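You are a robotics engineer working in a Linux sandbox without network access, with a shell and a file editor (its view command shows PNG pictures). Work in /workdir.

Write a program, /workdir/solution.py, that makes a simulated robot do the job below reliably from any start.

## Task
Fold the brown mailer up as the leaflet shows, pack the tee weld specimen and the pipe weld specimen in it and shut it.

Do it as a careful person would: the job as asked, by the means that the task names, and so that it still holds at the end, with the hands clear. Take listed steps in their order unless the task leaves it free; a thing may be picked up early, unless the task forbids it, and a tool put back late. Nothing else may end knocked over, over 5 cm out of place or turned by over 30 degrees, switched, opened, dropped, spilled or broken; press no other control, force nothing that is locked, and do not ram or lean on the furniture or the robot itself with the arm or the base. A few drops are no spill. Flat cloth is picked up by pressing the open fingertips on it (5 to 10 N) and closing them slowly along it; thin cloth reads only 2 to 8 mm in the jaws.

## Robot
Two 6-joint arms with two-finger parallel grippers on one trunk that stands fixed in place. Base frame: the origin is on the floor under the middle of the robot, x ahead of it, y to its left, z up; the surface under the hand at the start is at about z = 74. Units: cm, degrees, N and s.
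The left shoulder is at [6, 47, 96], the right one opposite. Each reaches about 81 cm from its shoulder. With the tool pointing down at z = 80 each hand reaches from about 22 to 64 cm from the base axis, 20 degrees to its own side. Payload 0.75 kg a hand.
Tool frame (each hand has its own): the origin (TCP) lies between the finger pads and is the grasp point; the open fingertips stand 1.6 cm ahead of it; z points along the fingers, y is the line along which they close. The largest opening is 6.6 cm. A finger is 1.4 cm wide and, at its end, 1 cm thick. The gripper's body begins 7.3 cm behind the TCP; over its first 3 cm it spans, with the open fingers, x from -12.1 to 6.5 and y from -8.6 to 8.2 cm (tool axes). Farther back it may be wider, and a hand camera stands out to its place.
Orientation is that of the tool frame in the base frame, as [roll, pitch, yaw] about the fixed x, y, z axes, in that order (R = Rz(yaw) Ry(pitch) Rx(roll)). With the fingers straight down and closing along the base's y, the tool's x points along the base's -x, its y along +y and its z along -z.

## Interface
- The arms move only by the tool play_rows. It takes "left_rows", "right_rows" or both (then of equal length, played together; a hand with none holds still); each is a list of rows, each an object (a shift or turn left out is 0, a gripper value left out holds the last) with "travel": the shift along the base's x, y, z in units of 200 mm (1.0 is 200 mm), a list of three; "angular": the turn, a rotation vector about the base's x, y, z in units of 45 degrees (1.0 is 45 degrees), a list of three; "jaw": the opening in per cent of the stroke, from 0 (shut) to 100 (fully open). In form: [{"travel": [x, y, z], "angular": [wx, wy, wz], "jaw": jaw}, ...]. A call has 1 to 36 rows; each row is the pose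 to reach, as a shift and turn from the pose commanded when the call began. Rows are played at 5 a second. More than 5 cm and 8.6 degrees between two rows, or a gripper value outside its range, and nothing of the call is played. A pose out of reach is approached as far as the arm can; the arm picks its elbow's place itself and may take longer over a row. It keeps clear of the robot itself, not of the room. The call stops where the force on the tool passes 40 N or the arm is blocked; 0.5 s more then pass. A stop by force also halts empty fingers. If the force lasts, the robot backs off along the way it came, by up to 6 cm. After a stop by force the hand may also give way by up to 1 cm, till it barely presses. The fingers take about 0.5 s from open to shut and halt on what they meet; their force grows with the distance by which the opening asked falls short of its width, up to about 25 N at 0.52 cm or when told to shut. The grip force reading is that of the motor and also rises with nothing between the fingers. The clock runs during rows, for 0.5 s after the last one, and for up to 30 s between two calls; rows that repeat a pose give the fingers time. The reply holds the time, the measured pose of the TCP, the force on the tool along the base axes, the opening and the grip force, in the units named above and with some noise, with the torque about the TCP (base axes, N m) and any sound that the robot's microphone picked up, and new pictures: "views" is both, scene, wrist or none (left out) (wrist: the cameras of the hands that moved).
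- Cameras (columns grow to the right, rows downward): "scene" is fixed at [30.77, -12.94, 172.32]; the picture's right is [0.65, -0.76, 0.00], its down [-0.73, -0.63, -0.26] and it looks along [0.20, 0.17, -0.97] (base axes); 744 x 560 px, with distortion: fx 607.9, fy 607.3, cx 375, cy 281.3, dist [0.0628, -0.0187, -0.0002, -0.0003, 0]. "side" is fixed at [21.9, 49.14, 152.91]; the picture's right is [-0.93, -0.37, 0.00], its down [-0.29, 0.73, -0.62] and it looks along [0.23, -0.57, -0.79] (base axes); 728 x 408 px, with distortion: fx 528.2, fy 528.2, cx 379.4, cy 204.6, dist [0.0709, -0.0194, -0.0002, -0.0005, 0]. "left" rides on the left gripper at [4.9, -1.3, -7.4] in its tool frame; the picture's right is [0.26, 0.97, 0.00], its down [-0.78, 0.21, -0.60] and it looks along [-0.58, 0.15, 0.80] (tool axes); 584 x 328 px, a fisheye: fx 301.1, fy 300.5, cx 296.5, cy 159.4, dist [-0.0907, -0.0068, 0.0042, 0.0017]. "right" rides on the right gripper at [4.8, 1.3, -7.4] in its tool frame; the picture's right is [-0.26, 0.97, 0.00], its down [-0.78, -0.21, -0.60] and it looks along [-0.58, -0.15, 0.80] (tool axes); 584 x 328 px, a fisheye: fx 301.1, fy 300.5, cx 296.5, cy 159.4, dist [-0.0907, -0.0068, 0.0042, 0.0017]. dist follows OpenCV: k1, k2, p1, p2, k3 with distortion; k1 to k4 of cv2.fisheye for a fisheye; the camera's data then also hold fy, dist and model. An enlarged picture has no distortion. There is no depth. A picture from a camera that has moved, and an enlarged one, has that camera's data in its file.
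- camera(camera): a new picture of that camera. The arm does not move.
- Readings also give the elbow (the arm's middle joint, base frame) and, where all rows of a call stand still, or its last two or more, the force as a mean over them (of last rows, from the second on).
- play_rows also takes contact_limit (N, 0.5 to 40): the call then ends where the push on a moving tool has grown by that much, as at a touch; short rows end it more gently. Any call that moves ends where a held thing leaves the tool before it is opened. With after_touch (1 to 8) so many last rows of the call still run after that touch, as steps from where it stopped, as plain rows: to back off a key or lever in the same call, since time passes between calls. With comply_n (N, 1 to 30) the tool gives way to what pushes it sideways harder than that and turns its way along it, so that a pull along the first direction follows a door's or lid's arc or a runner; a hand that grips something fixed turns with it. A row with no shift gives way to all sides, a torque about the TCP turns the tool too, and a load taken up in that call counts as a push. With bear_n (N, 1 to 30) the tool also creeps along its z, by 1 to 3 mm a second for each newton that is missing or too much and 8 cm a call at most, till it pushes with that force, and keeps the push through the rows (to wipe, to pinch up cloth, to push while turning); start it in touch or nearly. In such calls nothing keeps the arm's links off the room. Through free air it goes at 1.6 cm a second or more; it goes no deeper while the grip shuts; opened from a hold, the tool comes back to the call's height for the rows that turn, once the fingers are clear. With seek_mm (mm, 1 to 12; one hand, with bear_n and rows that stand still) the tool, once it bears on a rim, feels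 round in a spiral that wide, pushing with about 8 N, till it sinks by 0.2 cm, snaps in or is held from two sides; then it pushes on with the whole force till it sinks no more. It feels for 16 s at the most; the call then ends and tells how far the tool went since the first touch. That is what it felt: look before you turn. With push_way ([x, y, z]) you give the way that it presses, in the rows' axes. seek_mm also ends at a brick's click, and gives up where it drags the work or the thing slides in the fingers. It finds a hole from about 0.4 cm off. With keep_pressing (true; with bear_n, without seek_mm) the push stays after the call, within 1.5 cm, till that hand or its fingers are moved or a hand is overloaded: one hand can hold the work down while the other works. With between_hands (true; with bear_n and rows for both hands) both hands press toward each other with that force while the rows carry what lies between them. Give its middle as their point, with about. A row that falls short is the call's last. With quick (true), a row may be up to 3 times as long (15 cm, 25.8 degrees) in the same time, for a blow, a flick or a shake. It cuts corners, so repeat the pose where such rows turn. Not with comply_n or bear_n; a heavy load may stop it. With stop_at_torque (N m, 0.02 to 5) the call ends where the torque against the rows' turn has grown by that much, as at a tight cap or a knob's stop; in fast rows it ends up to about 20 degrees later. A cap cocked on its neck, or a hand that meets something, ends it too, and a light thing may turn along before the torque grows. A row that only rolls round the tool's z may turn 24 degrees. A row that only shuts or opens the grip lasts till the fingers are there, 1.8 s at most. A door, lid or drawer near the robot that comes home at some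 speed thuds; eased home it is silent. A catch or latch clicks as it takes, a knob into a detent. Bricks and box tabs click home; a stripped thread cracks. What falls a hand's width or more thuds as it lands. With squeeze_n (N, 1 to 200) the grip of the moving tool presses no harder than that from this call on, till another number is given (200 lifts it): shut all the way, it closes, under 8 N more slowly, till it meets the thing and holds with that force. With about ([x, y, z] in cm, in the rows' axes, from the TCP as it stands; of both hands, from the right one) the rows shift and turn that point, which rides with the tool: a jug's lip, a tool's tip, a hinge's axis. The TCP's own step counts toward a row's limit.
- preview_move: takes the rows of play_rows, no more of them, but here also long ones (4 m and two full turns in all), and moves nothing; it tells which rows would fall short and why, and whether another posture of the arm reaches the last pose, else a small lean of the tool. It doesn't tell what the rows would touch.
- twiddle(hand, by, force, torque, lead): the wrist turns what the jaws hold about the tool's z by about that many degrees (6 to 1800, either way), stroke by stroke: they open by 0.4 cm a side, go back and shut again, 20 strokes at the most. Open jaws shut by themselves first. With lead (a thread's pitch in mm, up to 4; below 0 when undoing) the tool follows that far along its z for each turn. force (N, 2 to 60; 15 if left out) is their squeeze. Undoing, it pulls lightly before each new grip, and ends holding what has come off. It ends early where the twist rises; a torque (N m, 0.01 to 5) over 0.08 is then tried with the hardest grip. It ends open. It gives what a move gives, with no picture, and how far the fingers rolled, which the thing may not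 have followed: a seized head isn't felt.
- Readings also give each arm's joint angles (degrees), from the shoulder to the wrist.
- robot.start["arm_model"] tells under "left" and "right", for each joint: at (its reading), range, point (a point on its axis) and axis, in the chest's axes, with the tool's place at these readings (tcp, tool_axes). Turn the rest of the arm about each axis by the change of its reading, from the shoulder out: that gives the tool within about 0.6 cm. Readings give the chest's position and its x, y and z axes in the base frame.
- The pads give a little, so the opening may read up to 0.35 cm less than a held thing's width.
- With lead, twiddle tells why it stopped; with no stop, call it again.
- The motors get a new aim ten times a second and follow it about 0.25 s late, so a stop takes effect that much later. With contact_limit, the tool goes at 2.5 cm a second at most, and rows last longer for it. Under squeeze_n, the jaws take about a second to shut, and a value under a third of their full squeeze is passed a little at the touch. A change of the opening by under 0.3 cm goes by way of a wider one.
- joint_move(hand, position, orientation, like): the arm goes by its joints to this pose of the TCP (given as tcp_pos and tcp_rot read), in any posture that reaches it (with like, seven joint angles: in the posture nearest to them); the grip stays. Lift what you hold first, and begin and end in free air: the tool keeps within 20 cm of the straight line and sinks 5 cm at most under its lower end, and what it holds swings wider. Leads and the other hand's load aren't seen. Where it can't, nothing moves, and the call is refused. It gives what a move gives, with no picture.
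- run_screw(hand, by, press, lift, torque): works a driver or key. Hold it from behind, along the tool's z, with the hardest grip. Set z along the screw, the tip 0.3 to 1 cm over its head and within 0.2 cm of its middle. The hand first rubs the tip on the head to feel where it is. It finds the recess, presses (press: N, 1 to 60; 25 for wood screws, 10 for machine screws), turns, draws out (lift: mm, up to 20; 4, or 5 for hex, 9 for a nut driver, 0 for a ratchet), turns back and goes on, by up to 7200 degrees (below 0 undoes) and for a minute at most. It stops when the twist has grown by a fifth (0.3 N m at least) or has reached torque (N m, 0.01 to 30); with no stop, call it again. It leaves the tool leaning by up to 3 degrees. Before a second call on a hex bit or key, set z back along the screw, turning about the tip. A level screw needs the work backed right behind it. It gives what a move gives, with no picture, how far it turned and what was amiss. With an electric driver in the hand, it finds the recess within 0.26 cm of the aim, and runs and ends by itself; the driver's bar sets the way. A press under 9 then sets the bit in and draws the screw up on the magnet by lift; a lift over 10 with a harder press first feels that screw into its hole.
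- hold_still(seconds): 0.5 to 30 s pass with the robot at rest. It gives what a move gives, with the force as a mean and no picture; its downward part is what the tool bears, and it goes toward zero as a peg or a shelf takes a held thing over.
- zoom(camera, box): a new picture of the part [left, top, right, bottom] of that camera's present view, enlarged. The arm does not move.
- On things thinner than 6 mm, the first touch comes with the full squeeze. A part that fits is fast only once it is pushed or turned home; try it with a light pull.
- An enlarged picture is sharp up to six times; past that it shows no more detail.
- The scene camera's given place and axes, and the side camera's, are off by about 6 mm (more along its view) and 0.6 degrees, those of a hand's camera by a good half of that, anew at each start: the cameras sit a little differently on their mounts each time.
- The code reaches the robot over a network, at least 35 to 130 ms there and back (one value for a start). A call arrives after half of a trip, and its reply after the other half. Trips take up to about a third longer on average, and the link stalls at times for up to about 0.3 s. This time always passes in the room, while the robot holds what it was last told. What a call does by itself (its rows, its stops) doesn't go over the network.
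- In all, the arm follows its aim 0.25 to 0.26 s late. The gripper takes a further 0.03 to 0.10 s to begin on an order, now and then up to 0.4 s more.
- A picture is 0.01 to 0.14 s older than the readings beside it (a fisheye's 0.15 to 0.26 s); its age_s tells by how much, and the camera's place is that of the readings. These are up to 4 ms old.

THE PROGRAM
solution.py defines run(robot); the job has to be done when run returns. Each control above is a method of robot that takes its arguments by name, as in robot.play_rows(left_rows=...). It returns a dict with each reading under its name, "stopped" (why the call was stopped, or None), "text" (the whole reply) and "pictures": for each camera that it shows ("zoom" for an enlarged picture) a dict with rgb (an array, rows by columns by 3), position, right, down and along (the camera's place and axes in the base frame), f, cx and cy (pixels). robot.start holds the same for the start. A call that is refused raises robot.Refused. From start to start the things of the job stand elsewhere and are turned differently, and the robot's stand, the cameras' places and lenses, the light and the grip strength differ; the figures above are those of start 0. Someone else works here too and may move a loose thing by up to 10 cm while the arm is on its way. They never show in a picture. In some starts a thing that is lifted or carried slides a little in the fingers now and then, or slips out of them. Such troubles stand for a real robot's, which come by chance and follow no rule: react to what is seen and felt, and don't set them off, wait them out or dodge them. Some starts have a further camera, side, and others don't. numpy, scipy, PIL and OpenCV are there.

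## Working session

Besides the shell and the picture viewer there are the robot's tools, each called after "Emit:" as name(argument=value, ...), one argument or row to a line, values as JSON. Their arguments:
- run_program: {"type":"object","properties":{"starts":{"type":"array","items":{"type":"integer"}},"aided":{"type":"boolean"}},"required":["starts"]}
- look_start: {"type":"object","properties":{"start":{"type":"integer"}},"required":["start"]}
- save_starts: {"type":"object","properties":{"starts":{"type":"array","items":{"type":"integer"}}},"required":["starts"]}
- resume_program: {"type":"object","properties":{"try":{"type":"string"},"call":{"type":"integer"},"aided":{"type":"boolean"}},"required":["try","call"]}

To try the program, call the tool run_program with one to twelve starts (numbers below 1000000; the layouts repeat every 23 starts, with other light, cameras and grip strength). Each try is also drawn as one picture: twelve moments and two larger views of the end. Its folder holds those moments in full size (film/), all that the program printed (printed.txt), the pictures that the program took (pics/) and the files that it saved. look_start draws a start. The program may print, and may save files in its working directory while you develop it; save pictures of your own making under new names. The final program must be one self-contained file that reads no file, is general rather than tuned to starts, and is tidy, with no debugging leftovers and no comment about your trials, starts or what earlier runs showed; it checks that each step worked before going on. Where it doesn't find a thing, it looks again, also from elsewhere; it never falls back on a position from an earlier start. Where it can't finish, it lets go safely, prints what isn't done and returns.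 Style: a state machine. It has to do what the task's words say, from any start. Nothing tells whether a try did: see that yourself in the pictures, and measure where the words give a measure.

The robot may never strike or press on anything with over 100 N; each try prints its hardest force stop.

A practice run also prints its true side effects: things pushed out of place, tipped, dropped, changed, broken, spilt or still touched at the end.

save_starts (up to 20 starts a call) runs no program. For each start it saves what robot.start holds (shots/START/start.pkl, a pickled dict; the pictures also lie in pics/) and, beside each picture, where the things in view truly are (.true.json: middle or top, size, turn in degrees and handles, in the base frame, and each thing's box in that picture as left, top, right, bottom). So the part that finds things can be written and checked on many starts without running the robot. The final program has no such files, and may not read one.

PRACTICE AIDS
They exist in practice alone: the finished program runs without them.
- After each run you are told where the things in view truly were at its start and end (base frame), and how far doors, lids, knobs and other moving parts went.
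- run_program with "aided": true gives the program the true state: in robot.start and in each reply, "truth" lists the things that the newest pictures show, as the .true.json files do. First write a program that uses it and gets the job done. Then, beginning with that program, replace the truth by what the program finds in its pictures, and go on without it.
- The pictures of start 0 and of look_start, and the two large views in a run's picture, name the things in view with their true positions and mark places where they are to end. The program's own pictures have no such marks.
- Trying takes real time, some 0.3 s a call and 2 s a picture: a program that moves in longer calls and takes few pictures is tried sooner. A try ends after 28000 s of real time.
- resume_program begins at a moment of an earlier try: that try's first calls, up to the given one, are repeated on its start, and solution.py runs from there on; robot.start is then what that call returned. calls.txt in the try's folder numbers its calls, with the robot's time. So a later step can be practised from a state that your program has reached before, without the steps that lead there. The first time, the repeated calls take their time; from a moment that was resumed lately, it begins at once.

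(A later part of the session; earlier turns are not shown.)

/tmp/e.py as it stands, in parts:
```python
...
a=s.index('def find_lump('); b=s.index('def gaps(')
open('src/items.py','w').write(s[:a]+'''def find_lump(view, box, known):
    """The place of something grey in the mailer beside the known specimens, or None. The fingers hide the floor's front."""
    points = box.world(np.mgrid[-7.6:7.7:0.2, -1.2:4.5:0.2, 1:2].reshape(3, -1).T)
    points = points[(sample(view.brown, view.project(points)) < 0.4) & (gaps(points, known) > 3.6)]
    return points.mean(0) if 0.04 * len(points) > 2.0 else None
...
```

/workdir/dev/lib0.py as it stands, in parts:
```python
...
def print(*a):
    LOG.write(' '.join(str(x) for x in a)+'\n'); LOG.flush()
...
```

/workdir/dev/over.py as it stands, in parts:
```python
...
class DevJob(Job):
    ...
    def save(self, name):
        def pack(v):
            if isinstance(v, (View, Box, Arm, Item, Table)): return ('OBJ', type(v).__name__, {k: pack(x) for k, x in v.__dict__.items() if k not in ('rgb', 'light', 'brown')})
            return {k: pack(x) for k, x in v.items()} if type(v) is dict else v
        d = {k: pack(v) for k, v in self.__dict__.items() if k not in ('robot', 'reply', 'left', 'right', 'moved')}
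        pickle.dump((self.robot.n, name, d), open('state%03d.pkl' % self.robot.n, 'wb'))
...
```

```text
truly, parts that move: brown mailer left inner wall turns from 90 (shut) to 0 (open) degrees: -0 at the start, -0 to 110.4 on the way, 97.3 at the end; brown mailer left wall top turns from 90 (shut) to 0 (open) degrees: -0 at the start, -0.8 to 99.4 on the way, 81.9 at the end; brown mailer left outer wall turns from 90 (shut) to 0 (open) degrees: -0 at the start, -0.1 to 90.4 on the way, 89.6 at the end; brown mailer left front ear turns from 90 (shut) to 0 (open) degrees: -0 at the start, -41 to 146.8 on the way, 89.4 at the end; brown mailer right front ear turns from 90 (shut) to 0 (open) degrees: -0 at the start, -41 to 150.4 on the way, 89.4 at the end; brown mailer left back ear turns from 90 (shut) to 0 (open) degrees: 0 at the start, -35.8 to 148.4 on the way, 89.5 at the end; brown mailer right outer wall turns from 90 (shut) to 0 (open) degrees: -0 at the start, -0.1 to 90.3 on the way, 89.6 at the end; brown mailer right wall top turns from 90 (shut) to 0 (open) degrees: -0 at the start, -0 to 99.2 on the way, 83.4 at the end

start 1047: the program ran to its end; ended at 1099 s after 506 calls; force stops 0; side effects: none; picture: runs/097_start1047/film.png
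truly, at the start (base frame, cm): brown mailer middle [28.7, 0.8, 74.1], turned -61.0 degrees; tee weld specimen middle [51.5, -25.3, 74.8], turned -125.0 degrees; brown mailer inside top [29.0, 1.0, 74.3], turned -61.0 degrees; pipe weld specimen middle [52.1, 17.7, 74.8], turned 140.0 degrees; brown mailer left back ear middle [30.2, 14.5, 74.1], turned to 0.0 degrees (shut 90.0, open 0.0); brown mailer back wall middle [35.8, 4.7, 74.1], turned to -0.0 degrees (shut 90.0, open 0.0); brown mailer right inner wall middle [37.8, -15.6, 74.1], turned to -0.0 degrees (shut 90.0, open 0.0); brown mailer left lid wing middle [37.7, 17.6, 74.1], turned to 0.0 degrees (shut 90.0, open 0.0); brown mailer right wall top middle [36.3, -12.8, 74.1], turned to -0.0 degrees (shut 90.0, open 0.0); brown mailer lid middle [42.7, 8.6, 74.1], turned to -0.0 degrees (shut 90.0, open 0.0); brown mailer left outer wall middle [22.7, 11.5, 74.1], turned to -0.0 degrees (shut 90.0, open 0.0); brown mailer right outer wall middle [34.7, -10.0, 74.1], turned to -0.0 degrees (shut 90.0, open 0.0); brown mailer left wall top middle [21.1, 14.4, 74.1], turned to -0.0 degrees (shut 90.0, open 0.0); brown mailer left inner wall middle [19.5, 17.2, 74.1], turned to -0.0 degrees (shut 90.0, open 0.0); brown mailer right front ear middle [27.2, -12.9, 74.1], turned to -0.0 degrees (shut 90.0, open 0.0); brown mailer right back ear middle [41.1, -5.2, 74.1], turned to 0.0 degrees (shut 90.0, open 0.0)
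truly, at the end (base frame, cm): brown mailer middle [36.6, 0.7, 74.1], turned -87.0 degrees; tee weld specimen middle [36.1, -2.5, 75.1], turned -179.0 degrees; brown mailer inside top [37.0, 0.7, 74.3], turned -87.0 degrees; pipe weld specimen middle [35.8, 3.9, 75.1], turned 127.0 degrees; brown mailer left wall top middle [36.2, 9.7, 80.1], turned to 83.8 degrees (shut 90.0, open 0.0); brown mailer right wall top middle [37.0, -8.3, 80.1], turned to 83.3 degrees (shut 90.0, open 0.0); brown mailer left front ear middle [33.3, 9.6, 77.0], turned to 89.4 degrees (shut 90.0, open 0.0); brown mailer left outer wall middle [36.2, 10.0, 77.1], turned to 89.6 degrees (shut 90.0, open 0.0); brown mailer left inner wall middle [36.2, 9.3, 77.3], turned to 95.5 degrees (shut 90.0, open 0.0); brown mailer left lid wing middle [36.4, 8.7, 77.7], turned to 95.9 degrees (shut 90.0, open 0.0); brown mailer right front ear middle [34.1, -8.5, 77.0], turned to 89.4 degrees (shut 90.0, open 0.0); brown mailer right outer wall middle [37.1, -8.7, 77.1], turned to 89.6 degrees (shut 90.0, open 0.0); brown mailer left back ear middle [39.0, 9.8, 76.9], turned to 89.5 degrees (shut 90.0, open 0.0); brown mailer right lid wing middle [37.1, -7.5, 77.7], turned to 89.1 degrees (shut 90.0, open 0.0); brown mailer right inner wall middle [37.0, -7.9, 77.3], turned to 95.9 degrees (shut 90.0, open 0.0); brown mailer right back ear middle [39.9, -8.2, 76.9], turned to 89.5 degrees (shut 90.0, open 0.0)
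truly, parts that move: brown mailer left back ear turns from 90 (shut) to 0 (open) degrees: 0 at the start, -33.5 to 146.1 on the way, 89.5 at the end; brown mailer back wall turns from 90 (shut) to 0 (open) degrees: -0 at the start, -0 to 149.5 on the way, 91.1 at the end; brown mailer right inner wall turns from 90 (shut) to 0 (open) degrees: -0 at the start, -0 to 110.4 on the way, 95.9 at the end; brown mailer left lid wing turns from 90 (shut) to 0 (open) degrees: 0 at the start, 0 to 162.4 on the way, 95.9 at the end; brown mailer right wall top turns from 90 (shut) to 0 (open) degrees: -0 at the start, -0 to 99.4 on the way, 83.3 at the end; brown mailer lid turns from 90 (shut) to 0 (open) degrees: -0 at the start, -0.4 to 91.5 on the way, 91.5 at the end; brown mailer left outer wall turns from 90 (shut) to 0 (open) degrees: -0 at the start, -0.1 to 90.4 on the way, 89.6 at the end; brown mailer right outer wall turns from 90 (shut) to 0 (open) degrees: -0 at the start, -0.1 to 90.4 on the way, 89.6 at the end
```

```bash
cd /workdir; for d in runs/097_start*; do echo "$d: $(cat $d/printed.txt)"; done; python3 dev/ends2.py 097; cat dev/ends2.py; ls runs/097_start1036; grep -n -i "stop" runs/097_start1043/calls.txt | head
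```

```text
runs/097_start1036: 
runs/097_start1037: 
runs/097_start1038: 
runs/097_start1039: 
runs/097_start1040: 
runs/097_start1041: 
runs/097_start1042: 
runs/097_start1043: 
runs/097_start1044: 
runs/097_start1045: 
runs/097_start1046: 
runs/097_start1047: 
import sys,glob,json,numpy as np
from PIL import Image, ImageDraw
ds=sorted(glob.glob(f'runs/{sys.argv[1]}_start*'))
W,H=480,300
sheet=Image.new('RGB',(W*4,H*((len(ds)+3)//4)))
for i,d in enumerate(ds):
    for k,c in enumerate(('left','right')):
        f=sorted(glob.glob(d+f'/pics/*_{c}.png'))[-1]
        im=Image.open(f).convert('RGB'); x0=(130,240)[k]
        sheet.paste(im.crop((x0,10,x0+200,260)).resize((W//2,H),Image.LANCZOS),(W*(i%4)+k*W//2,H*(i//4)))
    ImageDraw.Draw(sheet).text((W*(i%4)+4,H*(i//4)+4),d[-9:],fill=(255,0,0))
sheet.save(f'w/ends2_{sys.argv[1]}.png')
calls.txt
film
film.png
pics
printed.txt
solution.py
```

View /workdir/runs/097_start1036/film.png

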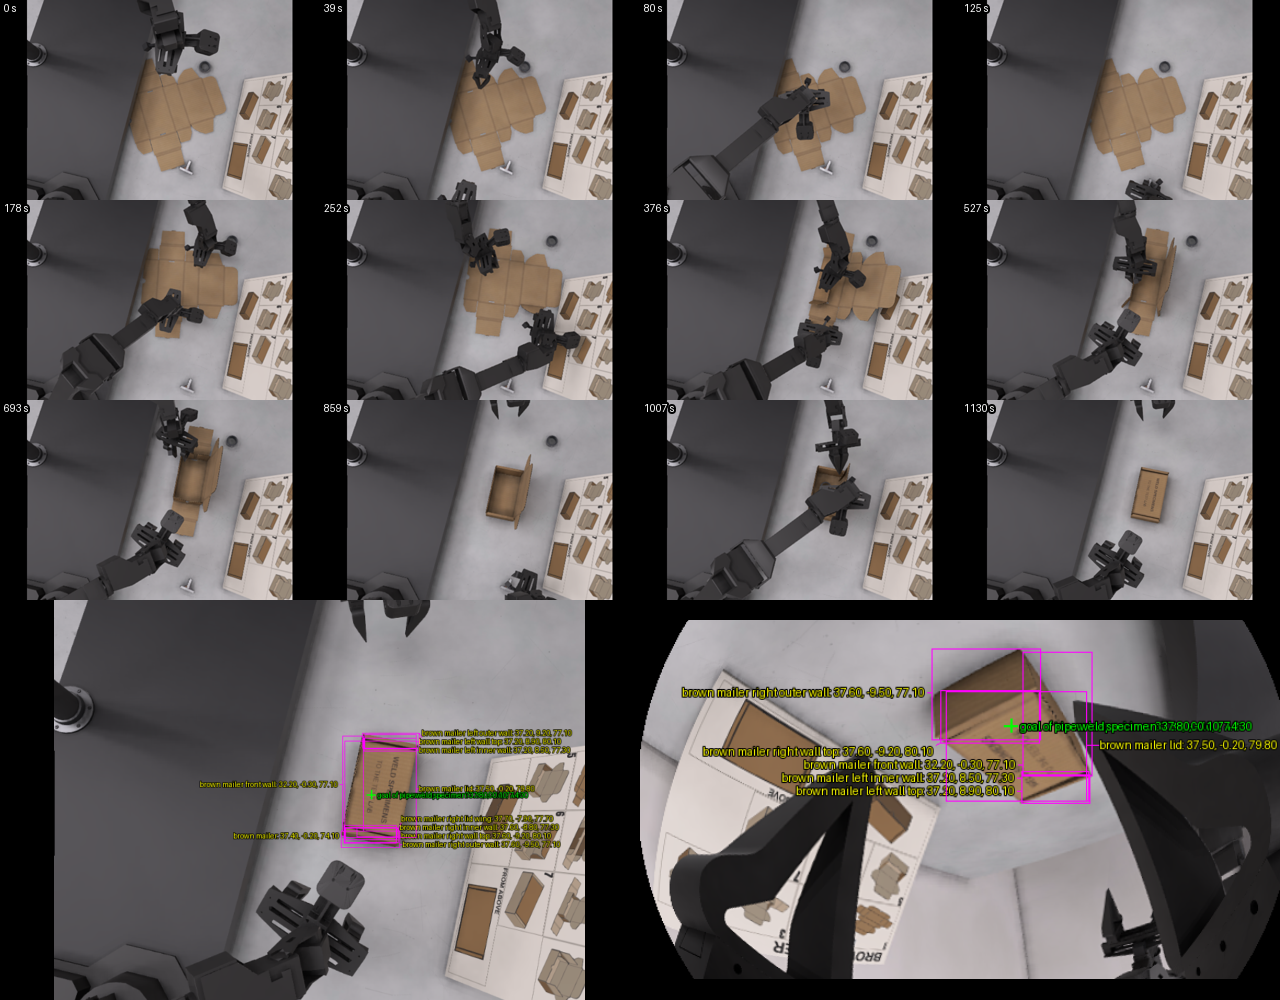

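```bash
cd /workdir; awk '{t=$0} /./ {print}' runs/097_start1036/calls.txt | sed -n 395,470p | cut -c1-160; ls runs/097_start1036/pics | grep png | awk -F_ '$1>395' | tr '\n' ' '
```

```text
395 867.0 s play_rows
396 868.2 s play_rows
397 869.4 s play_rows
398 877.1 s play_rows
399 878.2 s hold_still
400 879.4 s play_rows
401 880.5 s play_rows
402 882.6 s play_rows
403 885.0 s play_rows
404 886.8 s play_rows
405 887.8 s play_rows
406 889.0 s hold_still
407 889.1 s camera
408 894.1 s play_rows
409 895.3 s hold_still
410 895.4 s camera
411 895.5 s camera
412 895.6 s zoom
413 901.9 s play_rows
414 903.1 s hold_still
415 903.2 s camera
416 904.5 s play_rows
417 905.8 s hold_still
418 905.9 s camera
419 906.8 s play_rows
420 907.8 s hold_still
421 909.0 s play_rows
422 910.6 s play_rows
423 913.0 s play_rows
424 914.2 s play_rows
425 915.3 s play_rows
426 918.8 s play_rows
427 919.9 s hold_still
428 921.1 s play_rows
429 922.2 s play_rows
430 924.2 s play_rows
431 926.6 s play_rows
432 928.2 s play_rows
433 929.3 s play_rows
434 930.6 s hold_still
435 930.8 s camera
436 935.6 s play_rows
437 936.9 s hold_still
438 937.0 s camera
439 937.1 s camera
440 937.2 s zoom
441 944.2 s play_rows
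442 946.2 s play_rows
443 947.3 s hold_still
444 948.4 s play_rows
445 949.8 s play_rows
446 951.6 s play_rows
447 953.8 s play_rows
448 954.8 s play_rows
449 960.1 s play_rows
450 967.7 s hold_still
451 970.8 s play_rows
452 972.1 s play_rows
453 975.3 s play_rows
454 980.8 s play_rows
455 982.1 s hold_still
456 982.1 s camera
457 982.2 s camera
458 982.4 s zoom
459 990.1 s play_rows
460 992.1 s play_rows
461 993.2 s hold_still
462 994.4 s play_rows
463 995.4 s play_rows
464 996.8 s play_rows
465 998.8 s play_rows
466 1001.1 s play_rows
467 1002.1 s play_rows
468 1007.2 s play_rows
469 1014.8 s hold_still
470 1017.6 s play_rows
418_left.png 419_right.png 420_zoom.png 431_left.png 432_right.png 433_zoom.png 436_right.png 440_right.png 458_right.png 461_left.png 462_right.png 463_zoom.png 466_left.png 470_left.png 487_left.png 490_left.png 491_right.png 492_zoom.png 509_left.png 510_right.png 511_zoom.png 529_left.png 530_right.png 531_zoom.png 547_left.png 548_right.png 549_zoom.png 572_left.png 573_right.png 574_zoom.png 
```

```bash
cd /workdir/runs/097_start1036/pics; python3 - <<'E'
from PIL import Image, ImageDraw
fs='440_right 458_right 461_left 462_right 487_left 490_left'.split()
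S=Image.new('RGB',(584*2,328*3))
for i,f in enumerate(fs):
    S.paste(Image.open(f+'.png').convert('RGB'),(584*(i%2),328*(i//2))); ImageDraw.Draw(S).text((584*(i%2)+4,328*(i//2)+4),f,fill=(255,0,0))
S.save('/workdir/w/a.png')
E
```

```text
(no output)
```

View /workdir/w/a.png

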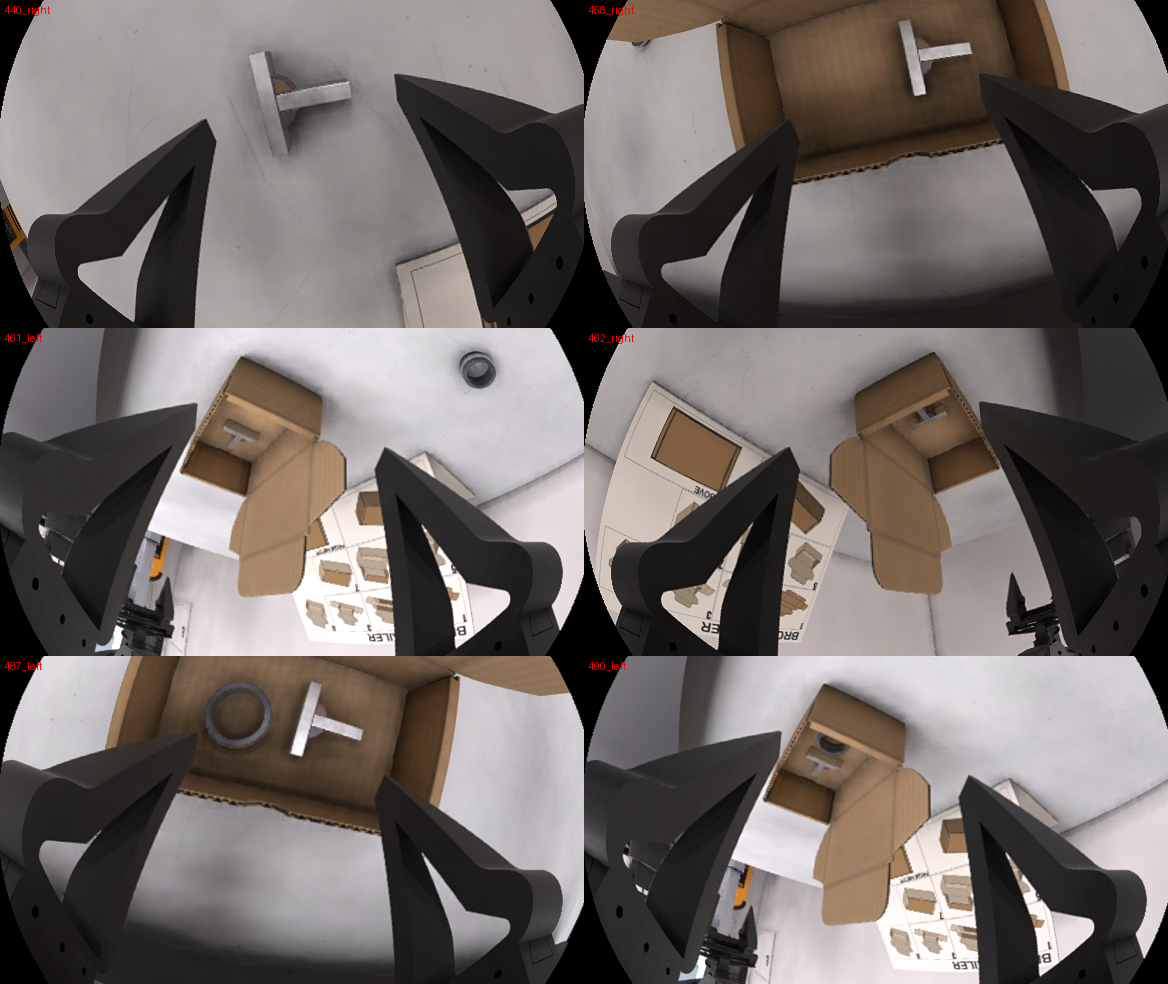

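View /workdir/w/ends2_097.png

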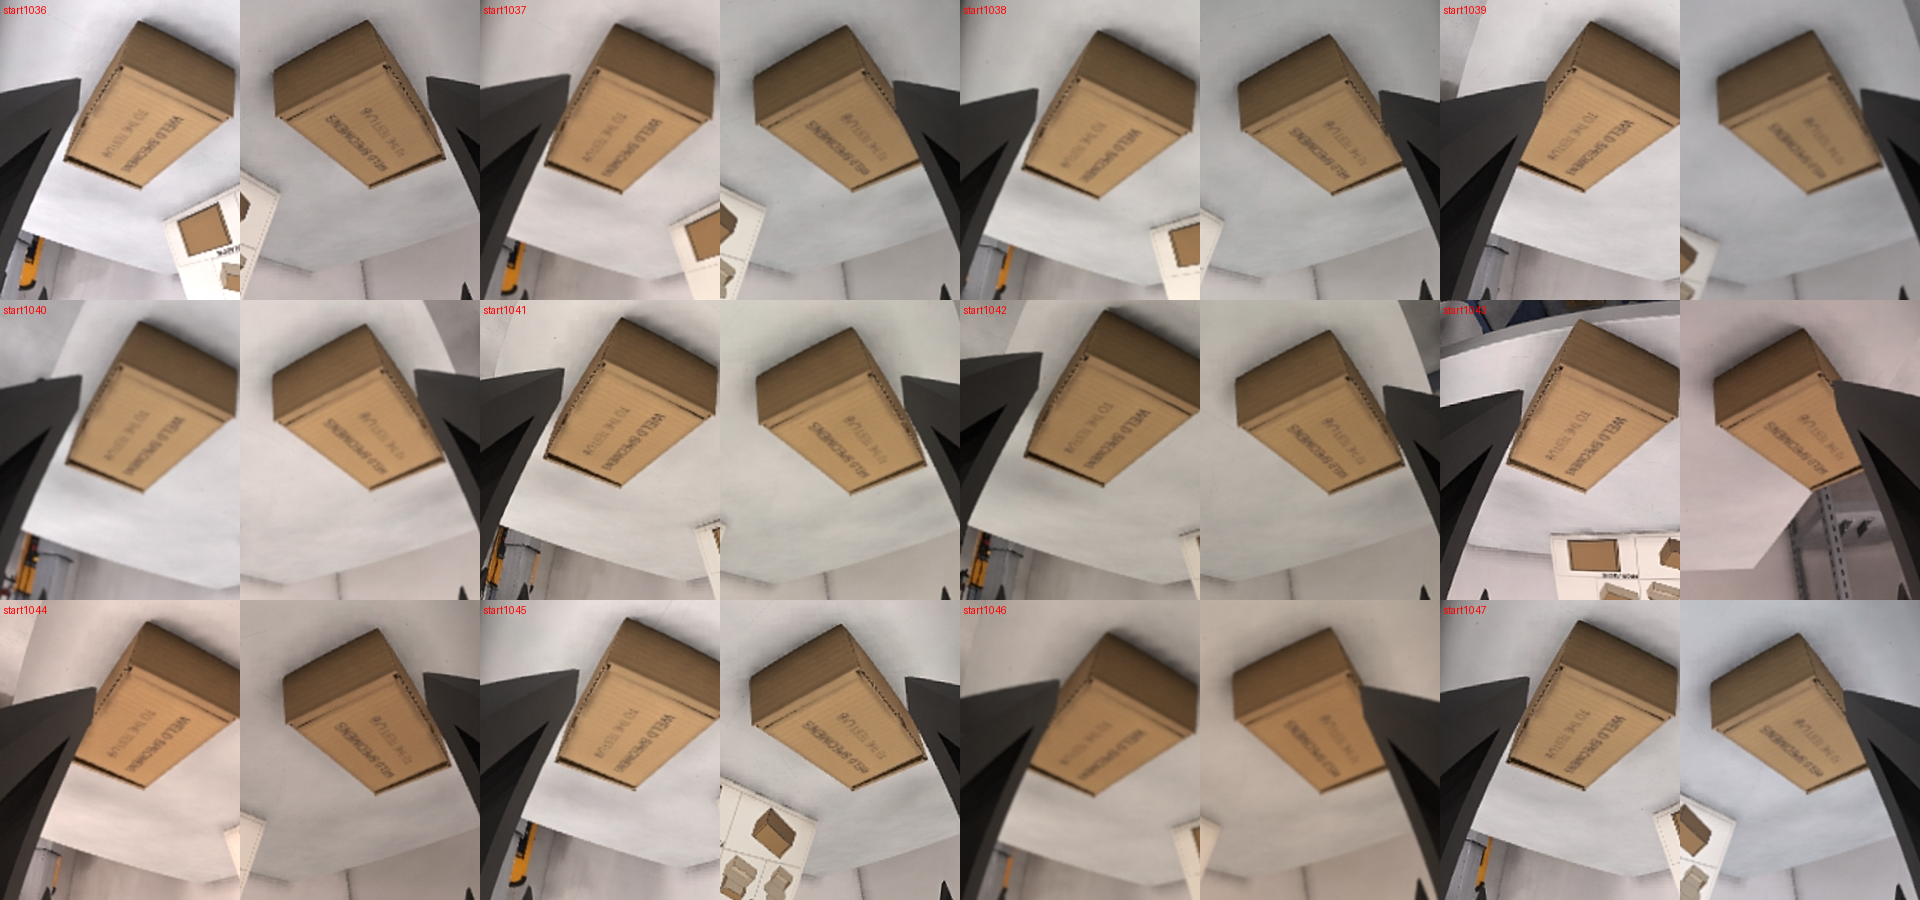

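```bash
cd /workdir; cat > dev/seq.py <<'E'
import sys,glob,os
for d in sorted(glob.glob(f'runs/{sys.argv[1]}_start*')):
    fs=sorted(os.path.basename(f)[:-4] for f in glob.glob(d+'/pics/*.png'))
    s=''.join({'left':'l','right':'r','zoom':'z','scene':'S','side':'D'}[f.split('_')[1]] for f in fs)
    print(d[-4:],s.replace('lrz','.'))
E
python3 dev/seq.py 097; head -3 runs/097_start1043/calls.txt; grep -v -E "play_rows$|hold_still$|camera$|zoom$" runs/097_start1043/calls.txt | head
```

```text
1036 lrSDSzllllllllllrrrrrrrrrrzSzzrrll..............rrr.lll.....
1037 lrSDSzllllllllllrrrrrrrrrrzSzzrrll............rrr.lll.....
1038 lrSDSzllllllllllrrrrrrrrrrzSzzll.............rrr.lll......
1039 lrSDSzllllllllllrrrrrrrrrrzSzz...........rrr.lll......
1040 lrSDSzllllllllllrrrrrrrrrrzSzzrrll..............rrr.lll.....
1041 lrSDSzllllllllllrrrrrrrrrrzSzzll..............rrr.lll......
1042 lrSDSzllllllllllrrrrrrrrrrzSzzrr..............rrr.llll.rz.lll.....
1043 lrSDSzllllllllllrrrrrrrrrrzSzzrrll....zz...............rrr.lll.....
1044 lrSDSzllllllllllrrrrrrrrrrzSzzllll...........rrr.lll......
1045 lrSDSzllllllllllrrrrrrrrrrzSzzzzrrrr.............rrr.lll.....
1046 lrSDSzllllllllllrrrrrrrrrrzSzzrrll............rrr.lll.....
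1047 lrSDSzllllllllllrrrrrrrrrrzSzzll.............rrr.lll......
1 2.0 s joint_move
2 3.6 s joint_move
3 3.6 s camera
1 2.0 s joint_move
2 3.6 s joint_move
162 253.2 s joint_move
163 254.0 s joint_move
400 859.7 s joint_move
426 921.2 s joint_move
```

View /workdir/runs/097_start1043/film.png

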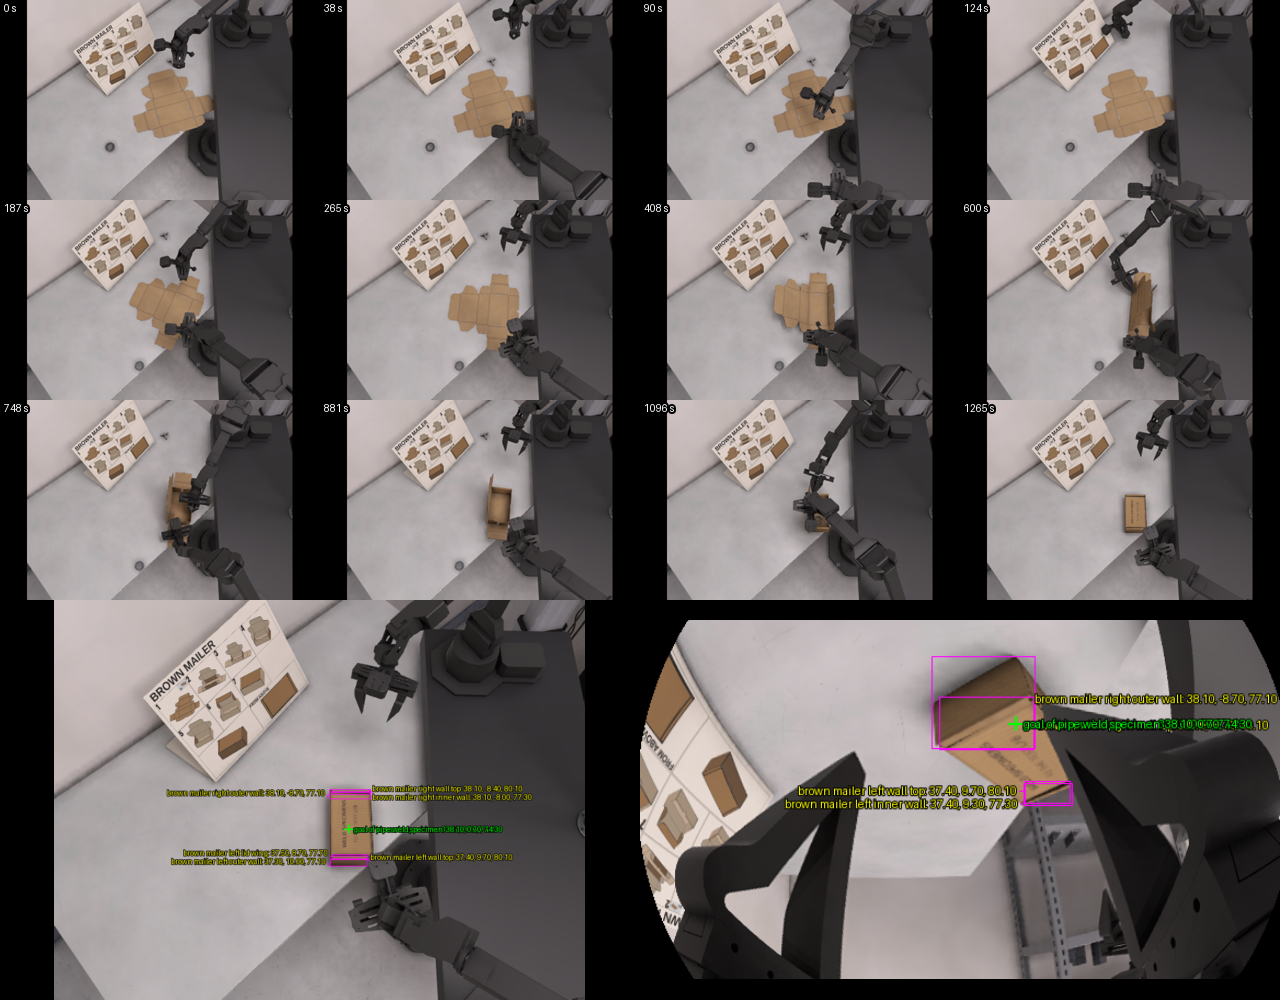

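```bash
cd /workdir/runs/097_start1042/pics; python3 - <<'E'
from PIL import Image, ImageDraw
import glob
fs=sorted(glob.glob('*.png'))
s=''.join({'left':'l','right':'r','zoom':'z','scene':'S','side':'D'}[f[:-4].split('_')[1]] for f in fs)
i=s.index('lllllrzrzlll')
sel=fs[i:i+12]; print(sel)
S=Image.new('RGB',(438*4,246*3))
for i,f in enumerate(sel):
    im=Image.open(f).convert('RGB'); im.thumbnail((438,246))
    S.paste(im,(438*(i%4),246*(i//4))); ImageDraw.Draw(S).text((438*(i%4)+4,246*(i//4)+4),f,fill=(255,0,0))
S.save('/workdir/w/a.png')
E
sed -n 415,480p ../calls.txt | tr '\n' ';'; echo; sed -n 140,170p /workdir/runs/097_start1043/calls.txt | tr '\n' ';'
```

```text
415 848.8 s hold_still;416 848.9 s camera;417 849.8 s play_rows;418 852.0 s play_rows;419 853.2 s hold_still;420 853.3 s camera;421 854.2 s play_rows;422 856.6 s play_rows;423 859.0 s play_rows;424 862.8 s play_rows;425 864.0 s hold_still;426 864.1 s camera;427 864.2 s camera;428 864.2 s zoom;429 870.8 s play_rows;430 872.0 s hold_still;431 872.1 s camera;432 878.5 s play_rows;433 878.5 s zoom;434 882.5 s play_rows;435 883.6 s hold_still;436 886.4 s play_rows;437 888.1 s play_rows;438 889.9 s play_rows;439 893.0 s play_rows;440 897.8 s play_rows;441 899.0 s hold_still;442 899.1 s camera;443 899.2 s camera;444 899.3 s zoom;445 907.4 s play_rows;446 908.7 s hold_still;447 908.7 s camera;448 909.9 s play_rows;449 911.2 s hold_still;450 911.2 s camera;451 912.1 s play_rows;452 913.1 s hold_still;453 914.3 s play_rows;454 915.5 s play_rows;455 916.8 s play_rows;456 919.3 s play_rows;457 920.5 s play_rows;458 921.7 s play_rows;459 926.9 s play_rows;460 927.9 s hold_still;461 929.1 s play_rows;462 930.3 s play_rows;463 931.4 s play_rows;464 933.4 s play_rows;465 936.0 s play_rows;466 937.6 s play_rows;467 938.6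 s play_rows;468 939.9 s hold_still;469 939.9 s camera;470 944.8 s play_rows;471 946.0 s hold_still;472 946.8 s joint_move;473 946.9 s camera;474 947.0 s camera;475 947.1 s zoom;476 955.1 s play_rows;477 957.1 s play_rows;478 958.2 s hold_still;479 959.4 s play_rows;480 960.6 s play_rows;
140 222.3 s play_rows;141 223.9 s play_rows;142 226.0 s play_rows;143 228.0 s play_rows;144 230.8 s play_rows;145 232.1 s hold_still;146 232.1 s camera;147 232.2 s camera;148 232.3 s zoom;149 238.0 s play_rows;150 239.0 s play_rows;151 240.1 s hold_still;152 241.3 s play_rows;153 242.5 s play_rows;154 244.1 s play_rows;155 245.1 s play_rows;156 246.1 s hold_still;157 247.3 s play_rows;158 248.5 s play_rows;159 249.7 s play_rows;160 251.1 s play_rows;161 252.4 s play_rows;162 253.2 s joint_move;163 254.0 s joint_move;164 256.7 s play_rows;165 259.3 s play_rows;166 263.3 s play_rows;167 264.5 s hold_still;168 264.6 s camera;169 264.7 s camera;170 264.8 s zoom;Traceback (most recent call last):
  File "<stdin>", line 5, in <module>
ValueError: substring not found
```

View /workdir/w/a.png

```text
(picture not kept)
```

```bash
cd /workdir/runs/097_start1042/pics; python3 - <<'E'
from PIL import Image, ImageDraw
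import glob
fs=sorted(glob.glob('*.png'))
s=''.join({'left':'l','right':'r','zoom':'z','scene':'S','side':'D'}[f[:-4].split('_')[1]] for f in fs)
i=s.rindex('lllllrzrz')
sel=fs[i:i+16]; print(sel)
S=Image.new('RGB',(438*4,246*4))
for i,f in enumerate(sel):
    im=Image.open(f).convert('RGB'); im.thumbnail((438,246))
    S.paste(im,(438*(i%4),246*(i//4))); ImageDraw.Draw(S).text((438*(i%4)+4,246*(i//4)+4),f,fill=(255,0,0))
S.save('/workdir/w/b.png')
E
```

```text
['460_left.png', '463_left.png', '467_left.png', '471_left.png', '478_left.png', '479_right.png', '480_zoom.png', '483_right.png', '485_zoom.png', '494_left.png', '495_right.png', '496_zoom.png', '500_left.png', '503_left.png', '522_left.png', '526_left.png']
```

View /workdir/w/b.png

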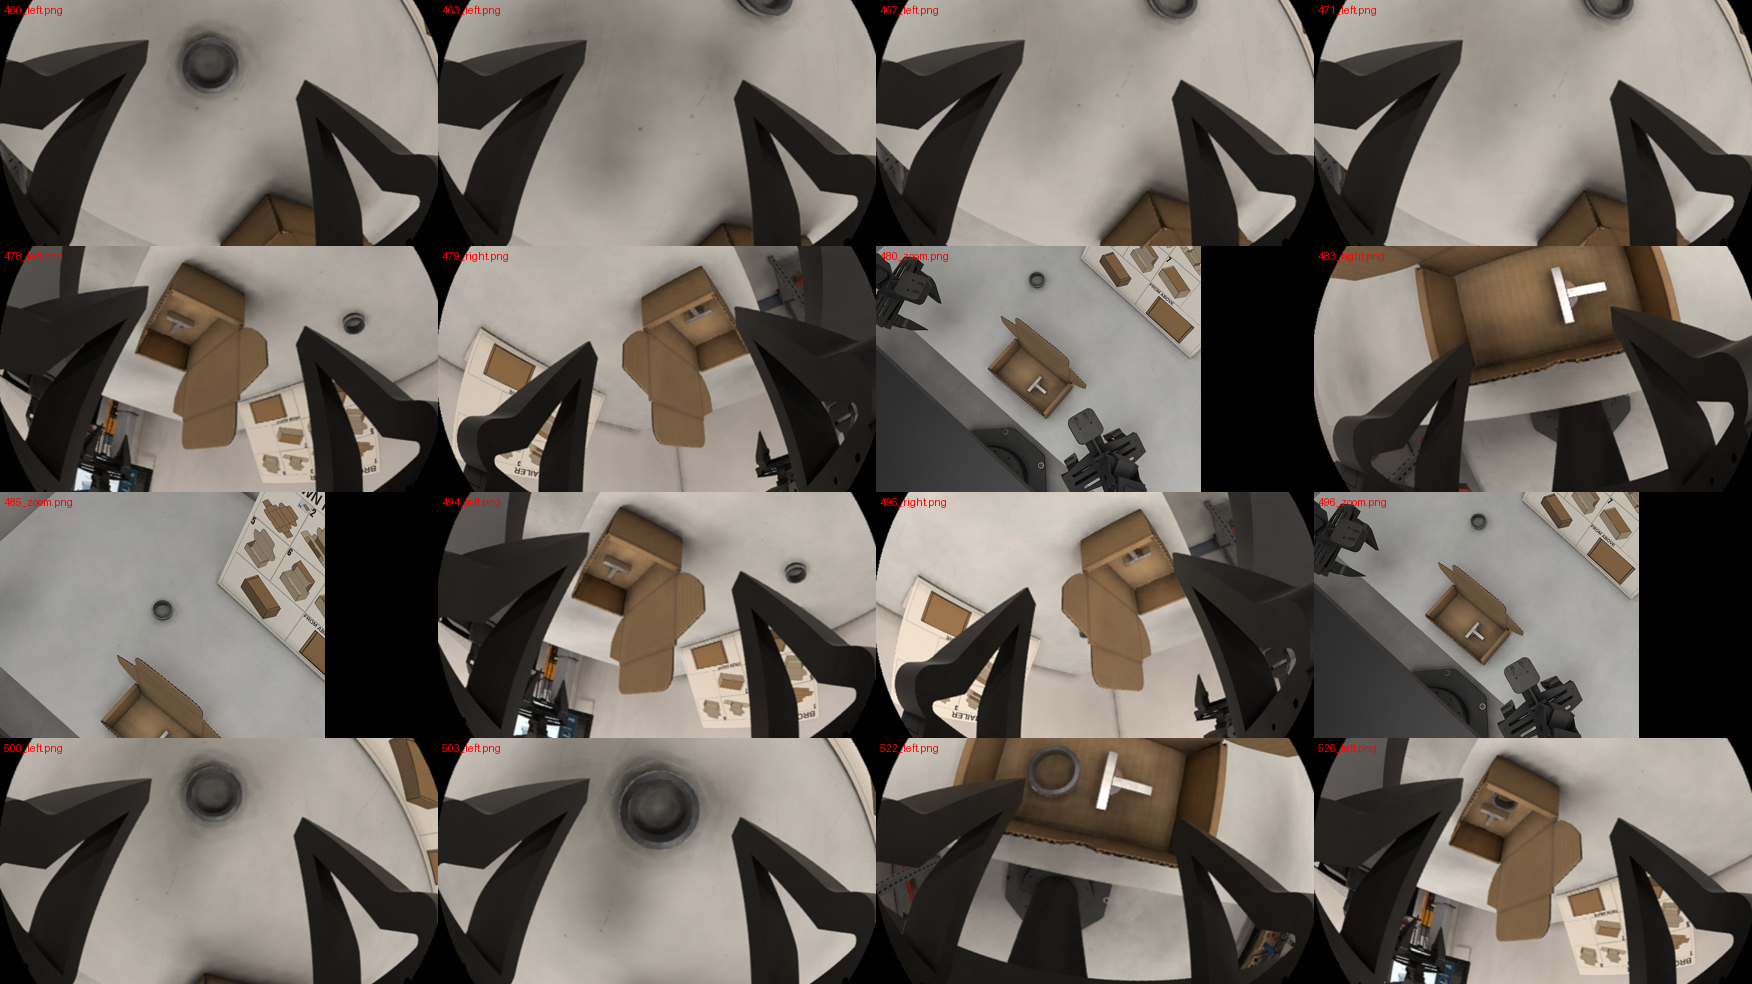

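Emit:
run_program(
  starts=[1048,1049,1050,1051,1052,1053,1054,1055,1056,1057,1058,1059],
)

```text
start 1048: the program ran to its end; ended at 1162 s after 516 calls; force stops 0; side effects: none; picture: runs/098_start1048/film.png
truly, at the start (base frame, cm): brown mailer middle [28.5, -14.4, 74.1], turned -96.0 degrees; tee weld specimen middle [36.3, -38.5, 74.8], turned -56.0 degrees; brown mailer inside top [28.9, -14.4, 74.3], turned -96.0 degrees; pipe weld specimen middle [54.8, 16.4, 74.8], turned 127.0 degrees; brown mailer left outer wall middle [29.7, -2.2, 74.1], turned to -0.0 degrees (shut 90.0, open 0.0); brown mailer left wall top middle [30.1, 1.1, 74.1], turned to -0.0 degrees (shut 90.0, open 0.0); brown mailer left inner wall middle [30.4, 4.3, 74.1], turned to -0.0 degrees (shut 90.0, open 0.0); brown mailer left front ear middle [21.7, -2.4, 74.1], turned to -0.0 degrees (shut 90.0, open 0.0); brown mailer left back ear middle [37.6, -4.0, 74.1], turned to 0.0 degrees (shut 90.0, open 0.0); brown mailer right lid wing middle [43.5, -26.3, 74.1], turned to 0.0 degrees (shut 90.0, open 0.0); brown mailer right back ear middle [35.3, -26.4, 74.1], turned to 0.0 degrees (shut 90.0, open 0.0); brown mailer right inner wall middle [26.7, -33.1, 74.1], turned to -0.0 degrees (shut 90.0, open 0.0); brown mailer front wall middle [20.5, -13.6, 74.1], turned to 0.0 degrees (shut 90.0, open 0.0); brown mailer right wall top middle [27.0, -29.9, 74.1], turned to -0.0 degrees (shut 90.0, open 0.0); brown mailer back wall middle [36.6, -15.2, 74.1], turned to -0.0 degrees (shut 90.0, open 0.0); brown mailer left lid wing middle [45.5, -5.7, 74.1], turned to 0.0 degrees (shut 90.0, open 0.0)
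truly, at the end (base frame, cm): brown mailer middle [37.2, -0.4, 74.1], turned -90.0 degrees; tee weld specimen middle [36.9, -3.9, 75.1], turned -180.0 degrees; brown mailer inside top [37.6, -0.4, 74.3], turned -90.0 degrees; pipe weld specimen middle [36.2, 2.8, 75.1], turned 111.0 degrees; brown mailer left wall top middle [37.3, 8.6, 80.1], turned to 81.5 degrees (shut 90.0, open 0.0); brown mailer right wall top middle [37.2, -9.4, 80.1], turned to 84.5 degrees (shut 90.0, open 0.0); brown mailer left front ear middle [34.4, 8.6, 77.0], turned to 89.4 degrees (shut 90.0, open 0.0); brown mailer left outer wall middle [37.3, 8.9, 77.1], turned to 89.6 degrees (shut 90.0, open 0.0); brown mailer left inner wall middle [37.3, 8.2, 77.3], turned to 97.7 degrees (shut 90.0, open 0.0); brown mailer left lid wing middle [37.4, 7.7, 77.7], turned to 92.6 degrees (shut 90.0, open 0.0); brown mailer right front ear middle [34.2, -9.4, 77.0], turned to 89.4 degrees (shut 90.0, open 0.0); brown mailer right outer wall middle [37.2, -9.8, 77.1], turned to 89.5 degrees (shut 90.0, open 0.0); brown mailer right lid wing middle [37.3, -8.7, 77.7], turned to 89.0 degrees (shut 90.0, open 0.0); brown mailer right inner wall middle [37.2, -9.1, 77.2], turned to 94.7 degrees (shut 90.0, open 0.0); brown mailer left back ear middle [40.1, 8.6, 76.9], turned to 89.5 degrees (shut 90.0, open 0.0); brown mailer right back ear middle [40.0, -9.4, 76.9], turned to 89.5 degrees (shut 90.0, open 0.0)
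truly, parts that move: brown mailer left outer wall turns from 90 (shut) to 0 (open) degrees: -0 at the start, -0.1 to 90.4 on the way, 89.6 at the end; brown mailer left wall top turns from 90 (shut) to 0 (open) degrees: -0 at the start, -0.7 to 98.9 on the way, 81.5 at the end; brown mailer left inner wall turns from 90 (shut) to 0 (open) degrees: -0 at the start, -0 to 110 on the way, 97.7 at the end; brown mailer left front ear turns from 90 (shut) to 0 (open) degrees: -0 at the start, -39.4 to 154.8 on the way, 89.4 at the end; brown mailer left back ear turns from 90 (shut) to 0 (open) degrees: 0 at the start, -35.8 to 145.9 on the way, 89.5 at the end; brown mailer right lid wing turns from 90 (shut) to 0 (open) degrees: 0 at the start, -16.1 to 150.5 on the way, 89 at the end; brown mailer right back ear turns from 90 (shut) to 0 (open) degrees: 0 at the start, -36.2 to 145.8 on the way, 89.5 at the end; brown mailer right inner wall turns from 90 (shut) to 0 (open) degrees: -0 at the start, -0 to 110.4 on the way, 94.7 at the end

start 1049: the program ran to its end; ended at 1167 s after 550 calls; force stops 0; side effects: none; picture: runs/098_start1049/film.png
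truly, at the start (base frame, cm): brown mailer middle [36.5, -0.2, 74.1], turned -88.0 degrees; tee weld specimen middle [54.1, -17.2, 74.8], turned -37.0 degrees; brown mailer inside top [36.9, -0.2, 74.3], turned -88.0 degrees; pipe weld specimen middle [53.1, 17.1, 74.8], turned 166.0 degrees; brown mailer left front ear middle [28.1, 10.8, 74.1], turned to -0.0 degrees (shut 90.0, open 0.0); brown mailer left wall top middle [35.9, 15.4, 74.1], turned to -0.0 degrees (shut 90.0, open 0.0); brown mailer left outer wall middle [36.0, 12.1, 74.1], turned to -0.0 degrees (shut 90.0, open 0.0); brown mailer left inner wall middle [35.8, 18.6, 74.1], turned to -0.0 degrees (shut 90.0, open 0.0); brown mailer left back ear middle [44.0, 11.4, 74.1], turned to 0.0 degrees (shut 90.0, open 0.0); brown mailer front wall middle [28.5, -0.5, 74.1], turned to -0.0 degrees (shut 90.0, open 0.0); brown mailer right front ear middle [29.0, -11.7, 74.1], turned to -0.0 degrees (shut 90.0, open 0.0); brown mailer right wall top middle [37.1, -15.7, 74.1], turned to -0.0 degrees (shut 90.0, open 0.0); brown mailer right inner wall middle [37.3, -18.9, 74.1], turned to -0.0 degrees (shut 90.0, open 0.0); brown mailer right outer wall middle [37.0, -12.5, 74.1], turned to -0.0 degrees (shut 90.0, open 0.0); brown mailer back wall middle [44.6, 0.2, 74.1], turned to -0.0 degrees (shut 90.0, open 0.0); brown mailer right back ear middle [44.9, -11.1, 74.1], turned to 0.0 degrees (shut 90.0, open 0.0)
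truly, at the end (base frame, cm): brown mailer middle [35.5, 1.3, 74.1], turned -89.0 degrees; tee weld specimen middle [35.3, -2.2, 75.1], turned -178.0 degrees; brown mailer inside top [35.9, 1.3, 74.3], turned -89.0 degrees; pipe weld specimen middle [34.8, 4.5, 75.1], turned 152.0 degrees; brown mailer left wall top middle [35.3, 10.3, 80.1], turned to 82.3 degrees (shut 90.0, open 0.0); brown mailer right wall top middle [35.7, -7.7, 80.1], turned to 81.4 degrees (shut 90.0, open 0.0); brown mailer left front ear middle [32.4, 10.2, 77.0], turned to 89.4 degrees (shut 90.0, open 0.0); brown mailer left outer wall middle [35.3, 10.6, 77.1], turned to 89.6 degrees (shut 90.0, open 0.0); brown mailer left lid wing middle [35.5, 9.5, 77.7], turned to 89.0 degrees (shut 90.0, open 0.0); brown mailer left inner wall middle [35.3, 9.9, 77.3], turned to 97.0 degrees (shut 90.0, open 0.0); brown mailer right front ear middle [32.8, -7.8, 77.0], turned to 89.4 degrees (shut 90.0, open 0.0); brown mailer left back ear middle [38.1, 10.4, 76.9], turned to 89.5 degrees (shut 90.0, open 0.0); brown mailer right outer wall middle [35.7, -8.1, 77.1], turned to 89.6 degrees (shut 90.0, open 0.0); brown mailer right inner wall middle [35.7, -7.4, 77.3], turned to 97.9 degrees (shut 90.0, open 0.0); brown mailer right lid wing middle [35.8, -6.9, 77.7], turned to 89.2 degrees (shut 90.0, open 0.0); brown mailer right back ear middle [38.6, -7.7, 76.9], turned to 89.5 degrees (shut 90.0, open 0.0)
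truly, parts that move: brown mailer left front ear turns from 90 (shut) to 0 (open) degrees: -0 at the start, -48.3 to 150.2 on the way, 89.4 at the end; brown mailer left wall top turns from 90 (shut) to 0 (open) degrees: -0 at the start, -0.7 to 98 on the way, 82.3 at the end; brown mailer left outer wall turns from 90 (shut) to 0 (open) degrees: -0 at the start, -0.1 to 90 on the way, 89.6 at the end; brown mailer left inner wall turns from 90 (shut) to 0 (open) degrees: -0 at the start, -0 to 110.3 on the way, 97 at the end; brown mailer left back ear turns from 90 (shut) to 0 (open) degrees: 0 at the start, -34.4 to 147 on the way, 89.5 at the end; brown mailer front wall turns from 90 (shut) to 0 (open) degrees: -0 at the start, -0 to 153.6 on the way, 89.2 at the end; brown mailer right front ear turns from 90 (shut) to 0 (open) degrees: -0 at the start, -48.3 to 152.7 on the way, 89.4 at the end; brown mailer right wall top turns from 90 (shut) to 0 (open) degrees: -0 at the start, -0 to 98.3 on the way, 81.4 at the end

start 1050: the program ran to its end; ended at 1061 s after 498 calls; force stops 0; side effects: none; picture: runs/098_start1050/film.png
truly, at the start (base frame, cm): brown mailer middle [29.4, -0.1, 74.1], turned -125.0 degrees; tee weld specimen middle [32.2, -30.2, 74.8], turned 70.0 degrees; brown mailer inside top [29.7, -0.4, 74.3], turned -125.0 degrees; pipe weld specimen middle [53.8, 36.4, 74.8], turned -165.0 degrees; brown mailer left front ear middle [29.3, 13.6, 74.1], turned to -0.0 degrees (shut 90.0, open 0.0); brown mailer left outer wall middle [36.4, 10.0, 74.1], turned to -0.0 degrees (shut 90.0, open 0.0); brown mailer left wall top middle [38.3, 12.7, 74.1], turned to -0.0 degrees (shut 90.0, open 0.0); brown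 mailer left inner wall middle [40.1, 15.3, 74.1], turned to -0.0 degrees (shut 90.0, open 0.0); brown mailer right back ear middle [29.5, -13.9, 74.1], turned to 0.0 degrees (shut 90.0, open 0.0); brown mailer back wall middle [36.0, -4.8, 74.1], turned to -0.0 degrees (shut 90.0, open 0.0); brown mailer left back ear middle [42.3, 4.6, 74.1], turned to 0.0 degrees (shut 90.0, open 0.0); brown mailer right lid wing middle [36.6, -17.8, 74.1], turned to 0.0 degrees (shut 90.0, open 0.0); brown mailer front wall middle [22.7, 4.5, 74.1], turned to 0.0 degrees (shut 90.0, open 0.0); brown mailer lid middle [42.5, -9.3, 74.1], turned to -0.0 degrees (shut 90.0, open 0.0); brown mailer right outer wall middle [22.3, -10.2, 74.1], turned to -0.0 degrees (shut 90.0, open 0.0); brown mailer right wall top middle [20.5, -12.9, 74.1], turned to -0.0 degrees (shut 90.0, open 0.0)
truly, at the end (base frame, cm): brown mailer middle [36.6, 0.5, 74.1], turned -89.0 degrees; tee weld specimen middle [36.2, -2.7, 75.1], turned 0.0 degrees; brown mailer inside top [37.0, 0.5, 74.3], turned -89.0 degrees; pipe weld specimen middle [35.3, 3.6, 75.1], turned 166.0 degrees; brown mailer left wall top middle [36.5, 9.5, 80.1], turned to 85.2 degrees (shut 90.0, open 0.0); brown mailer right wall top middle [36.7, -8.5, 80.1], turned to 80.2 degrees (shut 90.0, open 0.0); brown mailer left front ear middle [33.6, 9.5, 77.0], turned to 89.4 degrees (shut 90.0, open 0.0); brown mailer left outer wall middle [36.5, 9.8, 77.1], turned to 89.5 degrees (shut 90.0, open 0.0); brown mailer left inner wall middle [36.5, 9.1, 77.2], turned to 94.1 degrees (shut 90.0, open 0.0); brown mailer left lid wing middle [36.6, 8.4, 77.7], turned to 96.6 degrees (shut 90.0, open 0.0); brown mailer right front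 ear middle [33.8, -8.6, 77.0], turned to 89.4 degrees (shut 90.0, open 0.0); brown mailer left back ear middle [39.3, 9.5, 76.9], turned to 89.5 degrees (shut 90.0, open 0.0); brown mailer right outer wall middle [36.7, -8.9, 77.1], turned to 89.6 degrees (shut 90.0, open 0.0); brown mailer right inner wall middle [36.7, -8.2, 77.3], turned to 99.0 degrees (shut 90.0, open 0.0); brown mailer right lid wing middle [36.8, -7.7, 77.7], turned to 89.0 degrees (shut 90.0, open 0.0); brown mailer right back ear middle [39.5, -8.5, 76.9], turned to 89.5 degrees (shut 90.0, open 0.0)
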